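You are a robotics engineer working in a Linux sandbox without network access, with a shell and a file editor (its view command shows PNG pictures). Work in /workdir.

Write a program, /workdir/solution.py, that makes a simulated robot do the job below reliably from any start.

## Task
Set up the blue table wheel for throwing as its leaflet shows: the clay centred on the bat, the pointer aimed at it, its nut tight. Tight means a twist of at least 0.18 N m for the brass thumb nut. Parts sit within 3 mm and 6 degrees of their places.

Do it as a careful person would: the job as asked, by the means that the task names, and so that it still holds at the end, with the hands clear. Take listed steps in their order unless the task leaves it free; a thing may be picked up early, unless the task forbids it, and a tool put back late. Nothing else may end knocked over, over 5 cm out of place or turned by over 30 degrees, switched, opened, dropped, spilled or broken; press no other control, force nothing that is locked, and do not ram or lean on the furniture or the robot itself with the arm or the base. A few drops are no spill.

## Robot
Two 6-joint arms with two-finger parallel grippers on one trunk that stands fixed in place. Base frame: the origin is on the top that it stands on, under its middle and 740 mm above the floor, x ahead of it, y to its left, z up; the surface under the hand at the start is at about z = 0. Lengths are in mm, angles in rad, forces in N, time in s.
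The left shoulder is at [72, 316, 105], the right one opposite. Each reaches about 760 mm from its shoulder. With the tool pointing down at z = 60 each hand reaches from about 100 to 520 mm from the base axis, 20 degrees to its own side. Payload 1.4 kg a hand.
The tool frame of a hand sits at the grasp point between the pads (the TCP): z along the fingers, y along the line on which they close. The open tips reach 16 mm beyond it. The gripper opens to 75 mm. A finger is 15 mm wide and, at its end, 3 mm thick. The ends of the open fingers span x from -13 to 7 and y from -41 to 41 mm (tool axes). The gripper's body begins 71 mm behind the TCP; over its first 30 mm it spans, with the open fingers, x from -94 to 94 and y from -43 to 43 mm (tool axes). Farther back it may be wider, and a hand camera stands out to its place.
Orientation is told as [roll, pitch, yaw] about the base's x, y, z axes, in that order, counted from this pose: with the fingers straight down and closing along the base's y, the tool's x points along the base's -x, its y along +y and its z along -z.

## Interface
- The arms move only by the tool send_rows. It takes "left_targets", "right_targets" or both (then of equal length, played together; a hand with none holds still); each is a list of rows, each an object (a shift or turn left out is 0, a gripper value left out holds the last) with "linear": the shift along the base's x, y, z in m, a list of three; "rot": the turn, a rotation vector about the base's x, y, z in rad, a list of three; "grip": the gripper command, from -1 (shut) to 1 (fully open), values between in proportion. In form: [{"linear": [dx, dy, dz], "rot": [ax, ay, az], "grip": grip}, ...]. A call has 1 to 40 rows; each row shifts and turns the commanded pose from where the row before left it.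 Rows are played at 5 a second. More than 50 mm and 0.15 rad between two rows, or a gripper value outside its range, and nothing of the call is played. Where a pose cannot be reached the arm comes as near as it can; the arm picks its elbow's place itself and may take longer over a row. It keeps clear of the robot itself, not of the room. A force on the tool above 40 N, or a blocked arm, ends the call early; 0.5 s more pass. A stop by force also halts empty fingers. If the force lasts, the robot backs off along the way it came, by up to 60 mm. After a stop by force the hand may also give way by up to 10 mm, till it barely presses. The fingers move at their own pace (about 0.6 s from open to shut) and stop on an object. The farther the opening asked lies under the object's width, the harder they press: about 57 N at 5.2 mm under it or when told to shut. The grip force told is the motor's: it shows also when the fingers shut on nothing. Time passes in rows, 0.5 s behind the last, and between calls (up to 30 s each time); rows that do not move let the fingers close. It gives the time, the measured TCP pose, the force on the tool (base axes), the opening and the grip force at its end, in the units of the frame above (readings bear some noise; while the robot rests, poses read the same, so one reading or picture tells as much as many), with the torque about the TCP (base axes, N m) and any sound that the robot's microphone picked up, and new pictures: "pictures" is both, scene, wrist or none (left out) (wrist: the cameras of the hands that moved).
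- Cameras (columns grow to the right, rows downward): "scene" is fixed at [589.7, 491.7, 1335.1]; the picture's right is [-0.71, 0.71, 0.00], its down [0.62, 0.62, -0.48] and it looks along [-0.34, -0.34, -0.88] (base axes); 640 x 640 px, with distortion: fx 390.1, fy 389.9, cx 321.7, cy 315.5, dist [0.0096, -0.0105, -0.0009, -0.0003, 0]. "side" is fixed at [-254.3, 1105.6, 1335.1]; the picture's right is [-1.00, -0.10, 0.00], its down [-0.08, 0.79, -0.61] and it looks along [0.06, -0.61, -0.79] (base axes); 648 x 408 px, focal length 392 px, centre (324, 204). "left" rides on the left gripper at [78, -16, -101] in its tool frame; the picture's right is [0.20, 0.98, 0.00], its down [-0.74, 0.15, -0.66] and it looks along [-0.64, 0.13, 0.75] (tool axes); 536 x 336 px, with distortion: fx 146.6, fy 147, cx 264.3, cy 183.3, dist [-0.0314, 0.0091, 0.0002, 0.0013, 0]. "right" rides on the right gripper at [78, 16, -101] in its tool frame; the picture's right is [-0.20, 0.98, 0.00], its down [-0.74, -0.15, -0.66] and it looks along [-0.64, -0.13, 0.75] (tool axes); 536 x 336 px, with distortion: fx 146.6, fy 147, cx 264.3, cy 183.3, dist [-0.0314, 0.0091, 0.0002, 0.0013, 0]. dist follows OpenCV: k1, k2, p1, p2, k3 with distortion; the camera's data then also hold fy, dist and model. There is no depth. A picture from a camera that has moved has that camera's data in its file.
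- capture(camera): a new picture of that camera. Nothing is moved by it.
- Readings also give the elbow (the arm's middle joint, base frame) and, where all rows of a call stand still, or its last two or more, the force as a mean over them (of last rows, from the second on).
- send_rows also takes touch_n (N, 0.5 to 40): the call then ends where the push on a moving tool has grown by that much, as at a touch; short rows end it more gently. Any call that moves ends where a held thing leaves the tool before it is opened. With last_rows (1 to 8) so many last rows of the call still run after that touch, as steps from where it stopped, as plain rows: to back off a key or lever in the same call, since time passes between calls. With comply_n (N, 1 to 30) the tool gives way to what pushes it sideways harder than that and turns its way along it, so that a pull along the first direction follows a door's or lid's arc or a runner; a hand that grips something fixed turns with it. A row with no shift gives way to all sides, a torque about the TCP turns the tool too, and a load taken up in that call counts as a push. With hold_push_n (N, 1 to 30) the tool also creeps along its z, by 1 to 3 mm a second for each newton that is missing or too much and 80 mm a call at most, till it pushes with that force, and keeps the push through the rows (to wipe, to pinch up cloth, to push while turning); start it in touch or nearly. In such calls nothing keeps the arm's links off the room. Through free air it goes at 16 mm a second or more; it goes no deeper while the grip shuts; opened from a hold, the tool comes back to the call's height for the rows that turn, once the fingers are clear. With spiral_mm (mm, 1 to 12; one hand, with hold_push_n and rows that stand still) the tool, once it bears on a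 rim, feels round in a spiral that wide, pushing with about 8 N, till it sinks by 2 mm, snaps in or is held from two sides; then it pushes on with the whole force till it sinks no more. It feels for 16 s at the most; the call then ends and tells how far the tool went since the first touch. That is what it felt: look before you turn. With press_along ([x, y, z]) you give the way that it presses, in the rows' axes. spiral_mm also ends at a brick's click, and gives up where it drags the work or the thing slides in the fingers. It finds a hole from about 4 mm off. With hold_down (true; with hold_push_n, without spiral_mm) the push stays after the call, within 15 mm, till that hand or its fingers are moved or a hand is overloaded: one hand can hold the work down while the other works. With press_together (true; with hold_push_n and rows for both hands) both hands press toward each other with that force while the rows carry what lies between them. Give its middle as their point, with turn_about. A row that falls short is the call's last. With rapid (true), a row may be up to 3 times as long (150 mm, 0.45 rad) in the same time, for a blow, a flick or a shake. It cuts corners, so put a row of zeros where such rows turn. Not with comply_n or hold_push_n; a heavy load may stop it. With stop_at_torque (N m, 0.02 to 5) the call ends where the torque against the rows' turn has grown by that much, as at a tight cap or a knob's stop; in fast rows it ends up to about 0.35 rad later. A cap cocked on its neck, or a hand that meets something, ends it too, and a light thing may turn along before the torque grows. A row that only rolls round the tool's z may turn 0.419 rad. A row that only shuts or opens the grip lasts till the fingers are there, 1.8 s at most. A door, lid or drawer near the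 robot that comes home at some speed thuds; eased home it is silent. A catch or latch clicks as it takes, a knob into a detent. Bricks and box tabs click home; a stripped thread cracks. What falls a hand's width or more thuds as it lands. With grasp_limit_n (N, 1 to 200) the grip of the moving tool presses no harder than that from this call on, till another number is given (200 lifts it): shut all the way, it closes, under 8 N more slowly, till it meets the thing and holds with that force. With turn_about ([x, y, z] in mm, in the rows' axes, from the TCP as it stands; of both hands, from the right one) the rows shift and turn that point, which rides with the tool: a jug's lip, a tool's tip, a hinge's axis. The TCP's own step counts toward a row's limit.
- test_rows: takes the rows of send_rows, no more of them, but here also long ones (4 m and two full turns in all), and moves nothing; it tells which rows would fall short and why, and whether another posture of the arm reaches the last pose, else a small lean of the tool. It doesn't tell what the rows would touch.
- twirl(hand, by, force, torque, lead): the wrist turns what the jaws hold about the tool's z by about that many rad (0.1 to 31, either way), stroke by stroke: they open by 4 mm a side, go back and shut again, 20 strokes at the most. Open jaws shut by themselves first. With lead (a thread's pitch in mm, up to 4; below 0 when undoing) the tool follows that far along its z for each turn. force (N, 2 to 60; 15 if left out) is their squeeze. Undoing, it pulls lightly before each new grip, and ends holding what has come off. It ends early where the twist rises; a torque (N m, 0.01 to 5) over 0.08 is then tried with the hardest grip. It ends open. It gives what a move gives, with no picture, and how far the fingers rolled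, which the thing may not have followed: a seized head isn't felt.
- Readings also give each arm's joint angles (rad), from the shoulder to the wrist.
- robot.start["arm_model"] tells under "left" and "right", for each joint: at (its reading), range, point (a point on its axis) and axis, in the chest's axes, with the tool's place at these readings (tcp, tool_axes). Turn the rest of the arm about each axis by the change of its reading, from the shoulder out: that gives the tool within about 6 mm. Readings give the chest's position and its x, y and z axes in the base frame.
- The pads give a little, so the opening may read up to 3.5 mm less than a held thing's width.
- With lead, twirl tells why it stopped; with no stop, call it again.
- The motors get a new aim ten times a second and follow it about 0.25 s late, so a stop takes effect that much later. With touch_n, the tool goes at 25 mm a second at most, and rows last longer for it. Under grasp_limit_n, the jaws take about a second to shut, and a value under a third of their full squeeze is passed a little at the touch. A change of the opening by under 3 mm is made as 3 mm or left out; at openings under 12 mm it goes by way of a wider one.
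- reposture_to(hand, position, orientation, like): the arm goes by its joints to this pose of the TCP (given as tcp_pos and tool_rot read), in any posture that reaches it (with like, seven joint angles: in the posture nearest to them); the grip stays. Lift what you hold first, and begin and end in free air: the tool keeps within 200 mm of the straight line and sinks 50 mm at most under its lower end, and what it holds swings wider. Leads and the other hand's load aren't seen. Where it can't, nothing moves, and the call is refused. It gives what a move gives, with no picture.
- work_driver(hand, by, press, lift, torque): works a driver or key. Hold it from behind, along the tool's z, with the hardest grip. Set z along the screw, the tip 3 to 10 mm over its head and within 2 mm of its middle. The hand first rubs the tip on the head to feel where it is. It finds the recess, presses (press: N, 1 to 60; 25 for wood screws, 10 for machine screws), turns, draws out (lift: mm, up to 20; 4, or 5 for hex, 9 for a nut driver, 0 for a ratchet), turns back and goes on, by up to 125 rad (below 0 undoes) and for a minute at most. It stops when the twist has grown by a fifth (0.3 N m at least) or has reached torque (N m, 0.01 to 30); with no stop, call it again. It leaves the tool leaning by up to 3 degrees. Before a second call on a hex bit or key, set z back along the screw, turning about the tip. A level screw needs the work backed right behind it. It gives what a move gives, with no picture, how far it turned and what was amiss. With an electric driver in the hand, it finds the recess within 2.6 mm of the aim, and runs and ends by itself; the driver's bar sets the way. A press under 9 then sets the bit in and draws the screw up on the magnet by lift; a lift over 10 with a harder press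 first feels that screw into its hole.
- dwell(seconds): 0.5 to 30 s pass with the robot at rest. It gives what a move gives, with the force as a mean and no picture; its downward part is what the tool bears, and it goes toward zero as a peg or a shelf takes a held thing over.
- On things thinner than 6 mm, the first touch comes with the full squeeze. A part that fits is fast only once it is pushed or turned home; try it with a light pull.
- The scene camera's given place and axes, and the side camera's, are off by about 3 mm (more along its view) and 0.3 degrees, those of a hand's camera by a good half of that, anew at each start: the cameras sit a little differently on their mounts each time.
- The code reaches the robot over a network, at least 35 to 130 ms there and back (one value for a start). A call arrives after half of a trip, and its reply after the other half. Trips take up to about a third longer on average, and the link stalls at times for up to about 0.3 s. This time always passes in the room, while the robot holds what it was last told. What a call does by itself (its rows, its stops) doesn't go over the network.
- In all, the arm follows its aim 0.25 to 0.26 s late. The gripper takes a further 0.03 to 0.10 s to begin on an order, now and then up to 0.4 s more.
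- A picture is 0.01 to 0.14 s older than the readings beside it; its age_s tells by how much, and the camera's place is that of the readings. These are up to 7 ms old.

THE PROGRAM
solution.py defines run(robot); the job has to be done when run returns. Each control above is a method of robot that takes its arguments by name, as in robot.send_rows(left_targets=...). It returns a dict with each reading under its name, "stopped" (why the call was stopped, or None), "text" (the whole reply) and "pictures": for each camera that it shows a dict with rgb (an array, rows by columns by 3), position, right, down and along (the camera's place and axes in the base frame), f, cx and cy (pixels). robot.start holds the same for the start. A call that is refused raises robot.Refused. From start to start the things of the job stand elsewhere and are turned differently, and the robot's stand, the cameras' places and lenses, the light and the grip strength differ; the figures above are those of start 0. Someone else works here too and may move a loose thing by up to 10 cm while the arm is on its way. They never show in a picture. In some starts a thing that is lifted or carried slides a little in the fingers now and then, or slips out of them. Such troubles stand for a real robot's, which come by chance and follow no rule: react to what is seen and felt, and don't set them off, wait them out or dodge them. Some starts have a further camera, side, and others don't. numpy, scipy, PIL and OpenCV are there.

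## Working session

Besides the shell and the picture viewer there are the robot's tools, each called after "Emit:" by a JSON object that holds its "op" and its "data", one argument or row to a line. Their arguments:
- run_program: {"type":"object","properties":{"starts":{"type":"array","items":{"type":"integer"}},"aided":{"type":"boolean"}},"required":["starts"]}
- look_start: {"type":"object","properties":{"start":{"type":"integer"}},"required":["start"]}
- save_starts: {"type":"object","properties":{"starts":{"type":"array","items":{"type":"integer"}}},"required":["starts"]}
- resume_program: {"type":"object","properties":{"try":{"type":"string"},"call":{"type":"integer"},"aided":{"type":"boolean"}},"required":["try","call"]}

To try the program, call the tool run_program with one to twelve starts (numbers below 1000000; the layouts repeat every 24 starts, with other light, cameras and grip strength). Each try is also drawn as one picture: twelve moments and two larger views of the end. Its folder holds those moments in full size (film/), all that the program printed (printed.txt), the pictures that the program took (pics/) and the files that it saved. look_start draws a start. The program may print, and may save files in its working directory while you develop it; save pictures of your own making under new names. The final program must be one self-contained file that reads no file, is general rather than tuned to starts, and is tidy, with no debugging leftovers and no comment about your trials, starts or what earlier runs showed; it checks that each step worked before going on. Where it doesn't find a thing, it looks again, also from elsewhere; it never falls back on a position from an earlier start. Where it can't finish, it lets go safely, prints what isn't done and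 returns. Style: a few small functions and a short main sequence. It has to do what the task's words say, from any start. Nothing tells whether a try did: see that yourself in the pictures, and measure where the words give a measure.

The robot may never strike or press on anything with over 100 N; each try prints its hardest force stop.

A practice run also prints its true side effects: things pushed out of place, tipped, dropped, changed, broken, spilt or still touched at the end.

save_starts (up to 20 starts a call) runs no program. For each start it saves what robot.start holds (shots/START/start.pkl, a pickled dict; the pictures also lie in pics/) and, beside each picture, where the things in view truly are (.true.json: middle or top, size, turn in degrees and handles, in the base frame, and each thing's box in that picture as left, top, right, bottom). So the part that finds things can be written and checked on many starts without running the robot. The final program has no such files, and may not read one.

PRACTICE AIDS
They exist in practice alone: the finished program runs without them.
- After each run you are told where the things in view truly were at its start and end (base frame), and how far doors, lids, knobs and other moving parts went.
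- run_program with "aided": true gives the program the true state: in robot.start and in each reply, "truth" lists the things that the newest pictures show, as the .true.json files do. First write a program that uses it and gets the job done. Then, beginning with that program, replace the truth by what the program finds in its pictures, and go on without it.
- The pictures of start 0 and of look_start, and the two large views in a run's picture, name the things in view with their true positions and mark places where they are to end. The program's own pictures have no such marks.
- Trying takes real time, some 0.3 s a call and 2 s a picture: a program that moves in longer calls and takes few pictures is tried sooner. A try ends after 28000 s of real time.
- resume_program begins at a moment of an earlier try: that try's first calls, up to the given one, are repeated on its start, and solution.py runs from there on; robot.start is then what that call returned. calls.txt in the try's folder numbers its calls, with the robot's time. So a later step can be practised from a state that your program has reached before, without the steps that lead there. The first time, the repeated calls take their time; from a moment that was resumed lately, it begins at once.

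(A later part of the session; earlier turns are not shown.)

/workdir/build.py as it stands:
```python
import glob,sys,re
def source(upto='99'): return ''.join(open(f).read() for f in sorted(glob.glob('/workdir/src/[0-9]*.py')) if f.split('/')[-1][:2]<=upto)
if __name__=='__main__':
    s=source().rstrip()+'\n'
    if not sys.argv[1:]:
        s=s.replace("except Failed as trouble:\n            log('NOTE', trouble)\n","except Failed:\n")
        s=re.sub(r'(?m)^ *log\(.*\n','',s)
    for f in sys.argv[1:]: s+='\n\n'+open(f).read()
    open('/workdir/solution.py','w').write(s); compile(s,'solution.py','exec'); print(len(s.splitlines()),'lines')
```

```bash
cd /workdir && python build.py && cp solution.py final_v4.py && wc -l solution.py && grep -nE "log\(|open\(|pickle|imwrite|import |print\(" solution.py; sed -n 1,700p solution.py
```

```text
2076 lines
2076 solution.py
7:import contextlib
8:import copy
9:import functools
10:import itertools
11:from typing import NamedTuple
13:import cv2
14:import numpy as np
15:from numpy.linalg import inv, norm
16:from scipy.spatial import ConvexHull
17:from scipy.spatial.distance import cdist
18:from scipy.spatial.transform import Rotation
1028:    return np.log(cv2.remap(view.image, uv, None, cv2.INTER_LINEAR) + 8) @ TONES.T
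1045:        likeness = LOOKS[part.name].likeness(np.log(cv2.blur(view.image, (3, 3)) + 8) @ TONES.T - top_colour(view), 1.3)
1379:                gain = np.log(len(self.takes(pose(path[-2]) @ T)[1]) + 2.2 - way[0])
2075:        print(f'Stopped: {trouble}. Not done: {", ".join(steps)}.')
"""Sets up the blue table wheel in the order of its leaflet.

The edges of the parts' models are matched in the hand cameras' pictures. One
Kalman filter gathers from them where each part is and how far each arm truly
lies from its readings. Lengths are in mm, angles in rad, forces in N.
"""
import contextlib
import copy
import functools
import itertools
from typing import NamedTuple

import cv2
import numpy as np
from numpy.linalg import inv, norm
from scipy.spatial import ConvexHull
from scipy.spatial.distance import cdist
from scipy.spatial.transform import Rotation

DEG = np.pi / 180
X, Y, Z = np.eye(3)


class Failed(Exception):
    """A step did not work."""


class Lost(Failed):
    """A thing is not where it was taken to be."""

    def __init__(self, thing, how):
        super().__init__(f'the {thing.name} {how}')
        self.thing = thing


# ---------------------------------------------------------------------- poses

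def pose(shift=(0, 0, 0), turn=(0, 0, 0)):
    T = np.eye(4)
    T[:3, :3] = cv2.Rodrigues(np.array(turn, float))[0]
    T[:3, 3] = shift
    return T


def step(v):
    return pose(v[:3], v[3:])


def spin(angle, axis=Z):
    return pose(turn=angle * axis)


def lifted(T, height):
    return pose(height * Z) @ T


def offset(A, B):
    """Shift and rotation vector, in the base's axes, that lead from A to B."""
    turn = Rotation.from_matrix(B[:3, :3] @ A[:3, :3].T).as_rotvec()
    return np.r_[B[:3, 3] - A[:3, 3], turn]


def apart(A, B):
    return norm(offset(A, B) * [1, 1, 1, 80, 80, 80])


def shifted(T, v):
    """The pose that the offset v leads to."""
    return pose(T[:3, 3] + v[:3], v[3:]) @ pose(-T[:3, 3]) @ T


def between(A, B, share):
    return shifted(A, share * offset(A, B))


def place(T, points):
    return points @ T[:3, :3].T + T[:3, 3]


def adjoint(T):
    """Carries a small motion from T's own axes to those that T is given in."""
    A = np.zeros((6, 6))
    A[:3, :3] = A[3:, 3:] = T[:3, :3]
    A[:3, 3:] = np.cross(T[:3, 3], T[:3, :3].T).T
    return A


def unit(v):
    return v / (norm(v, axis=-1, keepdims=True) + 1e-9)


def turns(n):
    return np.arange(n) * 2 * np.pi / n


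DOWN = spin(np.pi, Y)


def tool(point, heading, tilt, lean=0.0):
    """The tool with its fingers tilted from straight down toward a heading."""
    return pose(point, heading * Z) @ spin(lean, X) @ spin(-tilt, Y) @ DOWN


# --------------------------------------------------------------------- shapes

def lathe(profile, x=0, y=0, sides=24):
    a = np.linspace(0, 2 * np.pi, sides, endpoint=False)
    return np.array([(x + r * np.cos(t), y + r * np.sin(t), z) for r, z in profile for t in a])


def rod(r, z0, z1, x=0, y=0, sides=24):
    return lathe([(r, z0), (r, z1)], x, y, sides)


def half_lathe(profile, sides):
    return np.array([(r * np.cos(t), r * np.sin(t), z) for r, z in profile
                     for t in np.linspace(1 / r, np.pi - 1 / r, sides + 1)])


def block(hx, hy, z0, z1, x=0, y=0):
    return np.array(list(itertools.product((x - hx, x + hx), (y - hy, y + hy), (z0, z1))), float)


def edge_points(a, b, normals):
    """Rows of a point on the edge, the stretch it stands for and both faces' normals."""
    n = int(norm(b - a) / 2.5) + 1
    return [np.r_[a + (b - a) * (k + 0.5) / n, (b - a) / n, normals] for k in range(n)]


class Solid:
    """The convex hull of some points, less convex holes."""

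    def __init__(self, points, *holes):
        hull = ConvexHull(points)
        self.planes = hull.equations[np.unique(hull.equations.round(4) + 0.0, axis=0, return_index=True)[1]]
        self.middle = (points.min(0) + points.max(0)) / 2
        self.radius = norm(points - self.middle, axis=1).max()
        self.holes = [Solid(hole) for hole in holes]
        normal, rows = hull.equations[:, :3], []
        for i, (corners, neighbours) in enumerate(zip(hull.simplices, hull.neighbors)):
            for k, j in enumerate(neighbours):
                if j > i and normal[i] @ normal[j] < 0.99999:
                    rows += edge_points(*points[np.delete(corners, k)], np.r_[normal[i], normal[j]])
        self.edges = np.array(rows)
        rims = []
        for hole in self.holes:
            E = hole.edges
            rims.append(E[((E[:, 6:9] * E[:, 9:]).sum(1) < 0.8) & (self.depth(E[:, :3]) < 0.1)]
                        * np.repeat([1, -1], 6))
            hole.planes = hole.planes[norm(hole.planes[:, None] - self.planes, axis=2).min(1) > 1e-3]
        E = np.vstack([self.edges] + rims)
        self.edges = E[self.gap(E[:, :3]) < 0.1]

    def depth(self, points):
        return (points @ self.planes[:, :3].T + self.planes[:, 3]).max(1)

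    def gap(self, points):
        """At most the distance from each point to the solid; negative inside it."""
        return np.max([self.depth(points)] + [-hole.depth(points) for hole in self.holes], 0)

    def span(self, eye, rays, grow):
        slope = rays @ self.planes[:, :3].T
        slope[np.abs(slope) < 1e-9] = 1e-9
        t = (grow - self.planes[:, 3] - self.planes[:, :3] @ eye) / slope
        return np.where(slope < 0, t, 0).max(1), np.where(slope > 0, t, 1).min(1)

    def hides(self, eye, points, grow):
        """Which of the points can't be seen from the eye."""
        hidden = crosses(eye, points, self.middle, self.radius + 3)
        if hidden.any():
            rays = points[hidden] - eye
            enter, leave = self.span(eye, rays, grow)
            inside = np.minimum(leave, 1) - np.maximum(enter, 0)
            for hole in self.holes:
                a, b = hole.span(eye, rays, 0.1)
                inside -= (np.minimum(b, leave) - np.maximum(a, enter)).clip(0)
            hidden[hidden] = inside * norm(rays, axis=1) > 0.2
        return hidden


def crosses(eye, points, middle, radius):
    """Which lines from the eye to the points pass through a ball."""
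    rays = points - eye
    t = (rays @ (middle - eye) / (rays ** 2).sum(1)).clip(0, 1)
    return norm(eye + rays * t[:, None] - middle, axis=1) < radius


class Shape:
    def __init__(self, *solids, edges=None, grow=-0.05):
        self.solids, self.grow = solids, grow
        self.edges = np.vstack([s.edges for s in solids]) if edges is None else edges
        points = np.vstack([s.edges[:, :3] for s in solids])
        self.middle = (points.min(0) + points.max(0)) / 2
        self.radius = norm(points - self.middle, axis=1).max()
        self.large = self.radius > 70
        self.points = points[np.unique((points / 8).round(), axis=0, return_index=True)[1]]

    def hides(self, eye, points):
        hidden = crosses(eye, points, self.middle, self.radius + 3)
        if hidden.any():
            hidden[hidden] = np.any([solid.hides(eye, points[hidden], self.grow) for solid in self.solids], 0)
        return hidden


DECK = 66.3
SOCKET = pose((101.9, -101.9, 0), np.pi / 4 * Z)


def wheel_shape():
    corner = [8 * np.array([np.cos(a) * np.cos(e), np.sin(a) * np.cos(e), np.sin(e)])
              for a, e in itertools.product(np.linspace(0, np.pi / 2, 4), repeat=2)]
    body = np.array([(i * (117 + x), j * (117 + y), h) for i in (1, -1) for j in (1, -1)
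                     for x, y, z in corner for h in (DECK - 8 + z, 8 - z)])
    pegs = [Solid(lathe([(4, DECK), (4, 80), (2.5, 82)], i * 55.2, j * 75.6))
            for i in (1, -1) for j in (1, -1)]
    return Shape(Solid(body), *pegs,
                 Solid(lathe([(20, DECK), (20, 81.3), (19, 82.3)], sides=32)), Solid(rod(14, 82.3, 94.3)),
                 Solid(np.vstack([block(6, 10.5, 94.3, 110.5), block(5, 10.5, 94.3, 112)])),
                 Solid(place(SOCKET, block(11.8, 11.8, DECK, 96.3)), place(SOCKET, block(6.5, 6.5, DECK, 96.3))))


def pan_shape():
    return Shape(Solid(half_lathe([(114.6, 0), (122, 40)], 48),
                       lathe([(111.3, 3.6), (118.1, 40)], sides=96), rod(24.4, 0, 5)),
                 Solid(half_lathe([(28.3, 3.6), (28.3, 19.6)], 16), rod(24.4, 3.6, 19.6, sides=32)),
                 *[Solid(rod(8.7, 3.6, 18, i * 75.7, 55.4), rod(4.75, 3.6, 18, i * 75.7, 55.4)) for i in (1, -1)])


def disc(r, z0, z1, finger_hole, finger_x, pin_hole, *holes):
    return Solid(rod(r, z0, z1, sides=96), *holes,
                 *[rod(finger_hole, z0, z1, x=i * finger_x, sides=32) for i in (1, -1)],
                 *[rod(pin_hole, z0, z1, y=i * 58.1, sides=16) for i in (1, -1)])


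def finger_shape(side):
    """One finger, its pad in the plane y = 0, with the two edges that stand out in pictures."""
    flip = np.array([1, side, 1])
    levels = [np.array([(x0, 0, z), (7.1, 0, z), (7.1, thick, z), (x0 + slant, thick, z)]) * flip
              for z, x0, thick, slant in ((16, -3.5, 2.6, 0), (-12, -28, 7.4, 8), (-50, -62, 25, 30), (-75, -88, 30, 0))]
    lines = [[(7.0, 3.0, 13), (7.1, 7.4, -12), (7.3, 18.2, -38)],
             [(-7.1, -0.2, 12), (-29.3, 1.0, -12), (-54.3, 2.8, -40)]]
    edges = [row for line in np.array(lines) * flip for a, b in zip(line, line[1:])
             for row in edge_points(a, b, np.zeros(6))]
    return Shape(*[Solid(np.vstack(pair)) for pair in zip(levels, levels[1:])], edges=np.array(edges), grow=1.2)


SHAPES = {
    'wheel': wheel_shape(),
    'pan': pan_shape(),
    'head': Shape(disc(75, 11.4, 20, 14, 36, 3.5, block(6.5, 11, 11.4, 20)), Solid(rod(20, 0, 11.4))),
    'bat': Shape(disc(78, 0, 9, 13.2, 50.2, 6.85)),
    'rack': Shape(Solid(block(70, 22, 0, 30)), Solid(block(6, 6, 30, 114, x=45))),
    'bare rack': Shape(Solid(block(70, 22, 0, 30), block(6.5, 6.5, 4, 30, x=45), *[rod(3.5, 10, 30, x, sides=12) for x in (-50, -5)])),
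    'pin': Shape(Solid(lathe([(6, 0), (6, 8.5), (4.5, 10)])), Solid(rod(3, -12, 0, sides=16))),
    'ball': Shape(Solid(lathe([(21, 0), (21.8, 0.45), (24.3, 4.1), (25.5, 8.2), (26, 13)] +
                              [(26 * np.cos(e), 20.4 + 23.8 * np.sin(e)) for e in np.linspace(0, 1.45, 10)], sides=32))),
    'post': Shape(Solid(block(6, 6, 1.7, 110.3)), Solid(block(4, 4, 110.3, 122.5)), Solid(rod(2.8, 122.5, 136, sides=16))),
    'pointer': Shape(Solid(block(11, 11, 0, 14.8), block(4.5, 4.5, 0, 14.8)), Solid(block(32.3, 6, 0.5, 9.4, x=43.3)),
                     Solid(np.vstack([block(0, 6, 2, 8, x=75.6), block(0, 0.5, 5, 6, x=100)]))),
    'nut': Shape(Solid(rod(13.2, 4, 14.2, sides=32), rod(3.1, 4, 14.2, sides=16)), Solid(rod(7, 0, 4))),
}
FINGERS = {side: finger_shape(side) for side in (1, -1)}
PALM = Shape(Solid(block(50, 75, -200, -62, x=-43)), edges=np.zeros((0, 12)))


# ----------------------------------------------------------------- kinematics

LOWER = np.array([-2.583, -1.536, 0.035, -1.536, 0.035, -2.059])
UPPER = np.array([3.019, 2.059, 3.054, 1.536, 3.107, 2.059])
STRAIGHT = np.array([0, 0, np.pi / 2, 0, np.pi / 2, 0])
FLANGE = pose((166.3, 0, -44), np.pi / 2 * Y)
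MASSES = [(1, (0, 0, 132), 1.4), (2, (120, 0, 55), 1.0), (3, (50, 0, 40), 0.45),
          (4, (10, 0, 0), 0.4), (6, (-35, 0, -90), 0.7)]


class Chain:
    """The joints of one arm; sign is 1 for the right arm and -1 for the left."""

    def __init__(self, sign):
        self.sign = sign
        self.links = np.array([(60, -300 * sign, 105), (20, 0, 0), (0, 0, 264), (245, 0, 60), (74, 0, 0), (0, 0, 0)])
        self.axes = np.array([sign * Z, Y, Y, Y, -sign * Z, sign * X])

    def frames(self, q):
        """The frames of the six joints and of the tool."""
        F = list(itertools.accumulate(map(pose, self.links, self.axes * (q - STRAIGHT)[:, None]), np.matmul))
        return np.array(F + [F[-1] @ FLANGE])

    def screws(self, F):
        """The motion that each joint gives, one to a column."""
        axes = (F[:6, :3, :3] @ self.axes[:, :, None])[:, :, 0]
        return np.c_[np.cross(F[:6, :3, 3], axes), axes].T

    def loads(self, F, payload):
        """The torque of gravity on each joint, in N m."""
        screws, torque = self.screws(F), np.zeros(6)
        for link, point, mass in MASSES + [(6, *payload)]:
            x, y, _ = place(F[link], np.array(point))
            torque[:link + 1] -= 9.8e-3 * mass * (np.array([0, 0, 1, y, -x, 0]) @ screws)[:link + 1]
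        return torque

    def joints(self, T):
        """The joint angles for a pose of the tool, and how far they are from their limits."""
        x, y, z = T[:3, 3] - 44 * T[:3, 0] - 166.3 * T[:3, 2] - self.links[0]
        heading = np.arctan2(y, x)
        M = spin(-heading) @ T
        yaw, pitch = np.arcsin(np.clip(M[1, 2], -1, 1)), np.arctan2(-M[2, 2], M[0, 2])
        M = spin(-yaw) @ spin(-pitch, Y) @ M
        out, up = np.hypot(x, y) - 20 - 74 * np.cos(pitch), z + 74 * np.sin(pitch)
        forearm, reach = np.hypot(245, 60), np.hypot(out, up)
        bend = np.arccos(np.clip((reach ** 2 - 264 ** 2 - forearm ** 2) / (2 * 264 * forearm), -1, 1))
        shoulder = np.arctan2(out, up) - np.arctan2(forearm * np.sin(bend), 264 + forearm * np.cos(bend))
        elbow = bend + np.arctan2(60, 245)
        q = np.array([self.sign * heading, shoulder, elbow, pitch + np.pi / 2 - shoulder - elbow,
                      np.pi / 2 - self.sign * yaw, self.sign * np.arctan2(M[2, 1], M[1, 1])])
        return q, min((q - LOWER).min(), (UPPER - q).min(), (264 + forearm - reach) / 100)

    def within_range(self, T):
        """The pose at T's place that is turned just so far that no joint comes to its stop."""
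        for _ in range(3):
            near = self.frames(self.joints(T)[0].clip(LOWER + 0.005, UPPER - 0.005))[6]
            T = pose(T[:3, 3] - near[:3, 3]) @ near
        return T


@functools.lru_cache
def hand_balls(opening, sign):
    """Balls (x, y, z, r) in the tool frame that fill the fingers, the palm and the camera."""
    balls = []
    for side in (1, -1):
        for z, x0, x1, thick in ((14.5, -2, 5.5, 3), (8, -9, 5, 4), (0, -16, 4.5, 5.3), (-12, -25, 3.5, 7.4),
                                 (-25, -34, 1, 13), (-38, -44, -2, 18), (-52, -68, -7, 28)):
            count = 2 + int((x1 - x0) / max(thick, 6))
            balls += [(x, side * (opening + thick) / 2, z, thick / 2) for x in np.linspace(x0, x1, count)]
        balls += [(x, side * y, -74, 15) for x in (-10, -44, -78) for y in (12, max(36, opening / 2 + 14))]
    balls += [(x, sign * x / 5, -109, 6) for x in (0, 20, 40, 60)] + [(85.5, sign * 17.6, -109, 16)]
    return np.array(balls + [(-44, 0, -105, 33), (-44, 0, -140, 33), (-44, 0, -175, 36)])
< truncated lines 355-454 >
...loosen(self, sigma, frame):
        """The body may have moved by about sigma in the frame's axes."""
        self.belief.cov[np.ix_(self.index, self.index)] += self.spread(sigma, frame)

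    def settle(self, T, sigma, frame, other=None):
        """The body is known to lie at T against the other, give or take sigma in the frame's axes."""
        H = adjoint(inv(frame) @ self.pose) @ self.motion_against(other)
        self.belief.learn(H, offset(np.eye(4), inv(frame) @ T @ inv(self.pose) @ frame), sigma)


# --------------------------------------------------------------------- vision

SEEN = 0.35   # the least share of a thing's edges that must be found in a picture
THERE = 0.45  # the share that shows it to be still in its place
FOUND = 0.51  # and to be in a new one; a large thing needs more
SWELL = 1.0   # by how many pixels blur may move an outline
BLURS = (8, 8, 5, 3, 2, 2, 1)


def gradients(image):
    return [cv2.Sobel(np.float32(image), -1, *order, scale=1 / 8) for order in ((1, 0), (0, 1))]


def gain_for(picture):
    """The factor that brings a camera's edges to a standard strength."""
    return float(70 / np.percentile(norm(np.dstack(gradients(picture['rgb'])), axis=2), 98))


def unhidden(eye, points, bodies):
    """Which of the points none of the bodies hides from the eye."""
    seen = np.ones(len(points), bool)
    for body in bodies:
        to_body = inv(body.pose)
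        seen[seen] = ~body.shape.hides(place(to_body, eye), place(to_body, points[seen]))
    return seen


def search(sights, T, moves, doubt, blurs=BLURS):
    """Breeds from some motions of a body at T the one that brings its edges onto those in the pictures."""
    chance, firm = np.random.default_rng(0), inv(doubt)
    sights = [(view, E[::len(E) // 120 + 1]) for view, E in sights if len(E)]
    stiffness = sum(view.stiffness(E, T) for view, E in sights) / len(sights)
    for r in blurs:
        score = sum(view.nearness(E, T, moves, r) for view, E in sights) / len(sights) - 0.003 * (moves @ firm * moves).sum(1)
        best = moves[np.argsort(-score)[:60]]
        spread = np.linalg.cholesky(inv(4 * firm + stiffness / (0.3 * r) ** 2))
        moves = np.vstack([best, np.repeat(best, 14, 0) + chance.normal(size=(840, 6)) @ spread.T])
    return score.max(), best[0]


class Match(NamedTuple):
    fit: float      # the share of the edges in sight that were found
    support: float  # how many these are
    pose: np.ndarray
    move: np.ndarray
    information: np.ndarray
    pull: np.ndarray


class View:
    """A picture, with the camera's body and the things that may block its sight."""

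    def __init__(self, picture, gain, camera, hand, things, balls):
        self.gain, self.camera, self.hand, self.things, self.balls = gain, camera, hand, things, balls
        self.image = picture['rgb'].astype(np.float32)
        self.size = np.array(self.image.shape[1::-1])
        self.focal = np.array([picture['f'], picture.get('fy', picture['f'])])
        self.centre = np.array([picture['cx'], picture['cy']])
        self.dist = [float(k) for k in picture.get('dist', np.zeros(5))]
        self.unexplained, self.tinted = np.ones((2, *self.image.shape[:2]), np.float32)

    def pixels(self, points):
        """Where points, given in the camera's frame, lie in the picture."""
        depth = np.maximum(points[..., 2], 1e-3)
        x, y = (points[..., 0] / depth).clip(-3, 3), (points[..., 1] / depth).clip(-3, 3)
        k1, k2, p1, p2, k3 = self.dist
        r = np.minimum(x * x + y * y, 5)
        gain = 1 + r * (k1 + r * (k2 + r * k3))
        return np.stack([x * gain + 2 * p1 * x * y + p2 * (r + 2 * x * x),
                         y * gain + p1 * (r + 2 * y * y) + 2 * p2 * x * y], -1) * self.focal + self.centre

    def index(self, uv):
        return tuple(np.int32(uv[..., k] + 0.5).clip(0, self.size[k] - 1) for k in (1, 0))

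    def covers(self, uv):
        return ((uv > 2) & (uv < self.size - 3)).all(-1)

    def in_sight(self, body, points):
        """Which of the points, given in the base frame, are in the picture and not hidden by another body."""
        camera = self.camera.pose
        Q = place(inv(camera), points)
        seen = self.covers(self.pixels(Q)) & (Q[:, 2] > 20)
        for ball in self.balls[norm(self.balls[:, :3] - camera[:3, 3], axis=1) < norm(Q, axis=1).max(initial=0) + 40]:
            seen &= ~crosses(camera[:3, 3], points, ball[:3], ball[3])
        seen[seen] = unhidden(camera[:3, 3], points[seen], [other for other in self.hand + self.things if other is not body])
        return seen

    def edges(self, body, T, alone=False):
        """The creases and outlines that are in sight with the body at T."""
        E, eye = body.shape.edges, place(inv(T), self.camera.pose[:3, 3])
        rays = eye - E[:, :3]
        E = E[((E[:, 6:9] * E[:, 9:]).sum(1) < 0.6) | ((rays * E[:, 6:9]).sum(1) * (rays * E[:, 9:]).sum(1) < 0)]
        E = E if alone else E[self.in_sight(body, place(T, E[:, :3]))]
        return E[~body.shape.hides(eye, E[:, :3])] if body.shape.grow < 0 else E

    def project(self, E, T):
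        """The edges' pixels, normals and weights, and how a motion of their body shifts the pixels."""
        T = inv(self.camera.pose) @ T
        Q = place(T, E[:, :3])
        uv = self.pixels(Q)
        along = self.pixels(Q + E[:, 3:6] @ T[:3, :3].T) - uv
        slope = np.stack([(self.pixels(Q + 0.1 * axis) - uv) * 10 for axis in T[:3, :3].T], 2)
        return (uv, unit(along) @ [[0, 1], [-1, 0]], np.minimum(norm(along, axis=1), 2.5) / 2.5,
                np.concatenate([slope, np.cross(E[:, None, :3], slope)], 2))

    def edge_maps(self):
        """For each blur and each of eight directions: how near each pixel is to such an edge."""
        gx, gy = gradients(self.image * self.gain)
        xx, xy, yy = [(a * b).sum(2) for a, b in ((gx, gx), (gx, gy), (gy, gy))]
        power = [c * c * xx + 2 * c * s * xy + s * s * yy for c, s in np.float32([np.cos(turns(16)), np.sin(turns(16))]).T[:8]]
        strength = [self.unexplained * self.tinted * p / (p + 50) * (p / (xx + yy + 1)) ** 3 for p in power]
        return {r: np.array([cv2.GaussianBlur(cv2.dilate(s, np.ones((r | 1, r | 1))), (0, 0), r / 2) -
                             0.6 * cv2.blur(cv2.dilate(s, np.ones((r | 1, r | 1))), (31, 31)) for s in strength], np.float16)
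                for r in set(BLURS)}

    def blank_known(self):
        """Keeps the known things' edges, and all of those that have none, out of the edge maps."""
        for body in self.things:
            self.unexplained[self.index(self.project(self.edges(body, body.pose), body.pose)[0])] = 0
            for solid in body.shape.solids * (not len(body.shape.edges)):
                Q = place(inv(self.camera.pose) @ body.pose, solid.edges[:, :3])
                Q = Q[Q[:, 2] > 0.35 * np.abs(Q[:, :2]).max(1)]
                if len(Q):
                    cv2.fillConvexPoly(self.unexplained, cv2.convexHull(np.int32(self.pixels(Q))), 0)
        self.unexplained = cv2.erode(self.unexplained, np.ones((4, 4)))

    def stiffness(self, E, T):
        """The mean square by which a motion of the body shifts its edges across themselves."""
        _, across, weight, J = self.project(E, T)
        J = np.einsum('ni,nij->nj', across, J)
        return J.T * weight @ J / weight.sum()

    def nearness(self, E, T, moves, blur):
        """For each motion of the body: how near its edges come to like ones in the picture."""
        weight, T = self.project(E, T)[2], inv(self.camera.pose) @ T
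        turned = np.float32(Rotation.from_rotvec(-moves[:, 3:]).as_matrix() @ T[:3, :3].T)
        Q = np.float32(E[:, :3]) @ turned + np.float32(place(T, moves[:, None, :3]))
        uv = self.pixels(Q)
        along = self.pixels(Q + np.float32(E[:, 3:6]) @ turned) - uv
        way = np.int32(np.arctan2(along[..., 1], along[..., 0]) * 8 / np.pi + 12.5) % 8
        return (self.edge_maps[blur][(way, *self.index(uv))] * self.covers(uv)) @ weight / weight.sum()

    def nearest_edge(self, uv, across, reach):
        """The distance across to the likeliest edge at each pixel, and the edge's strength."""
        s = np.arange(-reach.max() - 1, reach.max() + 1.1, 0.5)
        grid, along = uv[:, None] + across[:, None] * s[:, None], across[:, None, ::-1] * [1, -1]
        profile = sum(cv2.remap(self.image, np.float32(grid + k * along), None, cv2.INTER_CUBIC,
                                borderMode=cv2.BORDER_REPLICATE) for k in (-0.9, 0, 0.9)) / 3
        slope = norm(profile[:, 2:] - profile[:, :-2], axis=2) * self.gain
        a, b, c = slope[:, :-2], slope[:, 1:-1], slope[:, 2:]
        where = s[2:-2] + 0.25 * (c - a) / np.maximum(2 * b - a - c, 1e-6)
        b = b * ((b > a) & (b >= c) & (np.abs(where) < reach[:, None]))
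        best = np.arange(len(uv)), (np.minimum(b, 25) * np.exp(-(s[2:-2] / reach[:, None]) ** 2)).argmax(1)
        return where[best] * (b[best] > 0), b[best] ** 2 / (b[best] ** 2 + 100)

    def refine(self, body, move, doubt, reaches):
        """Fits the body to the nearest edges, starting from a motion of it."""
        for k, reach in enumerate(reaches):
            T = body.pose @ step(move)
            if k % 4 == 0:
                E = self.edges(body, T)
            if len(E) < 6:
                return Match(0.0, 0.0, T, move, np.zeros((6, 6)), np.zeros(6))
            uv, across, length, J = self.project(E, T)
            J = np.einsum('ni,nij->nj', across, J)
            reach = 1.6 + np.minimum(2.5 * np.sqrt((J @ doubt * J).sum(1)), reach)
            miss, strength = self.nearest_edge(uv, across, reach)
            length, strength = length * (self.unexplained[self.index(uv)] + 1e-3), strength * self.tinted[self.index(uv)]
            weight = length * strength / ((0.3 * reach) ** 2 + miss ** 2)
            # Blur makes a thing look stouter or slimmer, which must not be taken for its distance.
            swell = (unit(J[:, :3]) * unit(E[:, 6:9] + E[:, 9:])).sum(1)
            J = J - np.outer(swell, swell * weight @ J) / (swell ** 2 @ weight + 1 / SWELL ** 2)
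            information, pull = J.T * weight @ J, J.T * weight @ miss
            last, move = move, np.linalg.solve(inv(doubt) + information, pull + information @ move)
        fit = np.average(strength * (np.abs(miss) < 0.9), weights=length)
        # Errors that many edges share set a floor under what one picture can tell.
        ray, size = place(inv(T), self.camera.pose[:3, 3]) - body.shape.middle, norm(uv.std(0)) + 1
        floor = np.diag([0.08 ** 2] * 3 + [(0.15 / size) ** 2] * 3)
        floor[:3, :3] += np.outer(ray, ray) * (0.25 / size) ** 2
        A = adjoint(pose(body.shape.middle)) * max(1, 0.75 / (fit + 0.01)) ** 3
        soften = inv(np.eye(6) + information @ A @ floor @ A.T)
        return Match(fit, fit * length.sum(), T, last, soften @ information, soften @ pull)

    def match(self, body, thorough):
        """The best fit near the body's pose; a thorough one also tries farther off."""
        A = body.motion_against(self.camera)
        doubt = A @ body.belief.cov @ A.T + 1e-4 * np.diag(SURPRISE ** 2)
        best = self.refine(body, np.zeros(6), doubt, (8, 6, 4, 3, 2, 1, 0.5, 0))
        if thorough and 0 < best.fit < 0.85:
            doubt = 2 * doubt + body.spread(*body.slack)
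            moves = np.random.default_rng(0).normal(size=(2000, 6)) @ np.linalg.cholesky(doubt).T
            _, move = search([(self, self.edges(body, body.pose))], body.pose, moves, doubt)
            other = self.refine(body, move, doubt, (2, 2, 1, 1, 0.5, 0))
            if other.support > best.support + 18 * body.held and other.fit > best.fit + (0.15 if body.held else 0.04):
                if body.parent and other.fit > best.fit + 0.15:
                    body.loosen(*body.slack)
                return other
        return best

    def run_out(self, post):
        """How far the post has slid along itself. Only its foot tells: the first step in colour down its plain face."""
        (x, y, _), (z, aside) = place(inv(post.pose), self.camera.pose[:3, 3]), np.mgrid[20:-70:-1, -3:4]
        face = place(post.pose @ spin(np.arctan2(y, x)), np.stack([np.full(z.shape, 6), aside, z], -1))
        uv = np.float32(self.pixels(place(inv(self.camera.pose), face)))
        colours = self.gain * cv2.remap(self.image, uv, None, cv2.INTER_LINEAR).mean(1)
        slope = norm(np.gradient(colours, axis=0), axis=1) / (norm(np.gradient(uv[:, 3], axis=0), axis=1) + 1e-3)
        foot = z[((slope > 8) & (slope > np.roll(slope, -1))).argmax(), 0]
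        return (1.7 - foot) * self.in_sight(post, face[:20, 3]).all()

    def observe(self, body, thorough=False, match=None):
        """Corrects the belief by the body's edges; gives the share of them that fits."""
        match, belief = match or self.match(body, thorough), body.belief
        if match.fit > SEEN:
            prior, seen = belief.mean.copy(), inv(self.camera.pose) @ match.pose
            for _ in range(3):
                A = body.motion_against(self.camera)
                gain = belief.cov @ A.T @ inv(np.eye(6) + match.information @ A @ belief.cov @ A.T)
                error = offset(np.eye(4), inv(body.pose) @ self.camera.pose @ seen) + A @ (belief.mean - prior)
                belief.mean = prior + gain @ (match.pull + match.information @ error)
            cov = belief.cov - gain @ match.information @ A @ belief.cov
            belief.cov = (cov + cov.T) / 2
        return match.fit


# ------------------------------------------------------------------- the arms

PLAY = np.array([0.003, 0.0016, 0.0016, 0.003, 0.003, 0.0035])
# Joint offsets, sag for each N m, play, and the shift and turn of the arm's foot and of its tool.
MODEL_MEAN = np.r_[[0] * 6, [0, 0.0008, 0.0012, 0.004, 0.013, -0.015], [0] * 6, [2, 0, -1.5, 0, -0.015, 0], [0] * 6]
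MODEL_SIGMA = np.r_[[0.008, 0.01, 0.012, 0.045, 0.035, 0.04], [0.001, 0.0008, 0.0012, 0.005, 0.007, 0.015], PLAY,
                    [2, 2, 3, 0.005, 0.008, 0.003], [2, 2, 2, 0.006, 0.006, 0.012]]
NO_LOAD = (0, 0, 0), 0.0


def rows_along(poses, grip):
    rows = [offset(A, B) for A, B in zip(poses, poses[1:])]
    return [dict(linear=list(v[:3] / 1000), rot=list(v[3:]), **({} if grip is None else {'grip': grip})) for v in rows]


def grip_for(opening):
    return None if opening is None else float(np.clip(opening / 37.5 - 1, -1, 1))


def least_gap(points, solids):
    return min([points[:, 2].min()] + [solid.gap(place(to_solid, points)).min() for to_solid, _, solid in solids])


def room(balls, solids, spare=0.0):
    """The least gap from the balls to the table, the solids and another arm's bulk, as a share of the gap that they need."""
    points, size, need = balls[:, :3], balls[:, 3], 0.5 + balls[:, 3] / 3 + spare
    least = ((points[:, 2] - size) / need).min()
    for entry in solids:
        if isinstance(entry, np.ndarray):
```

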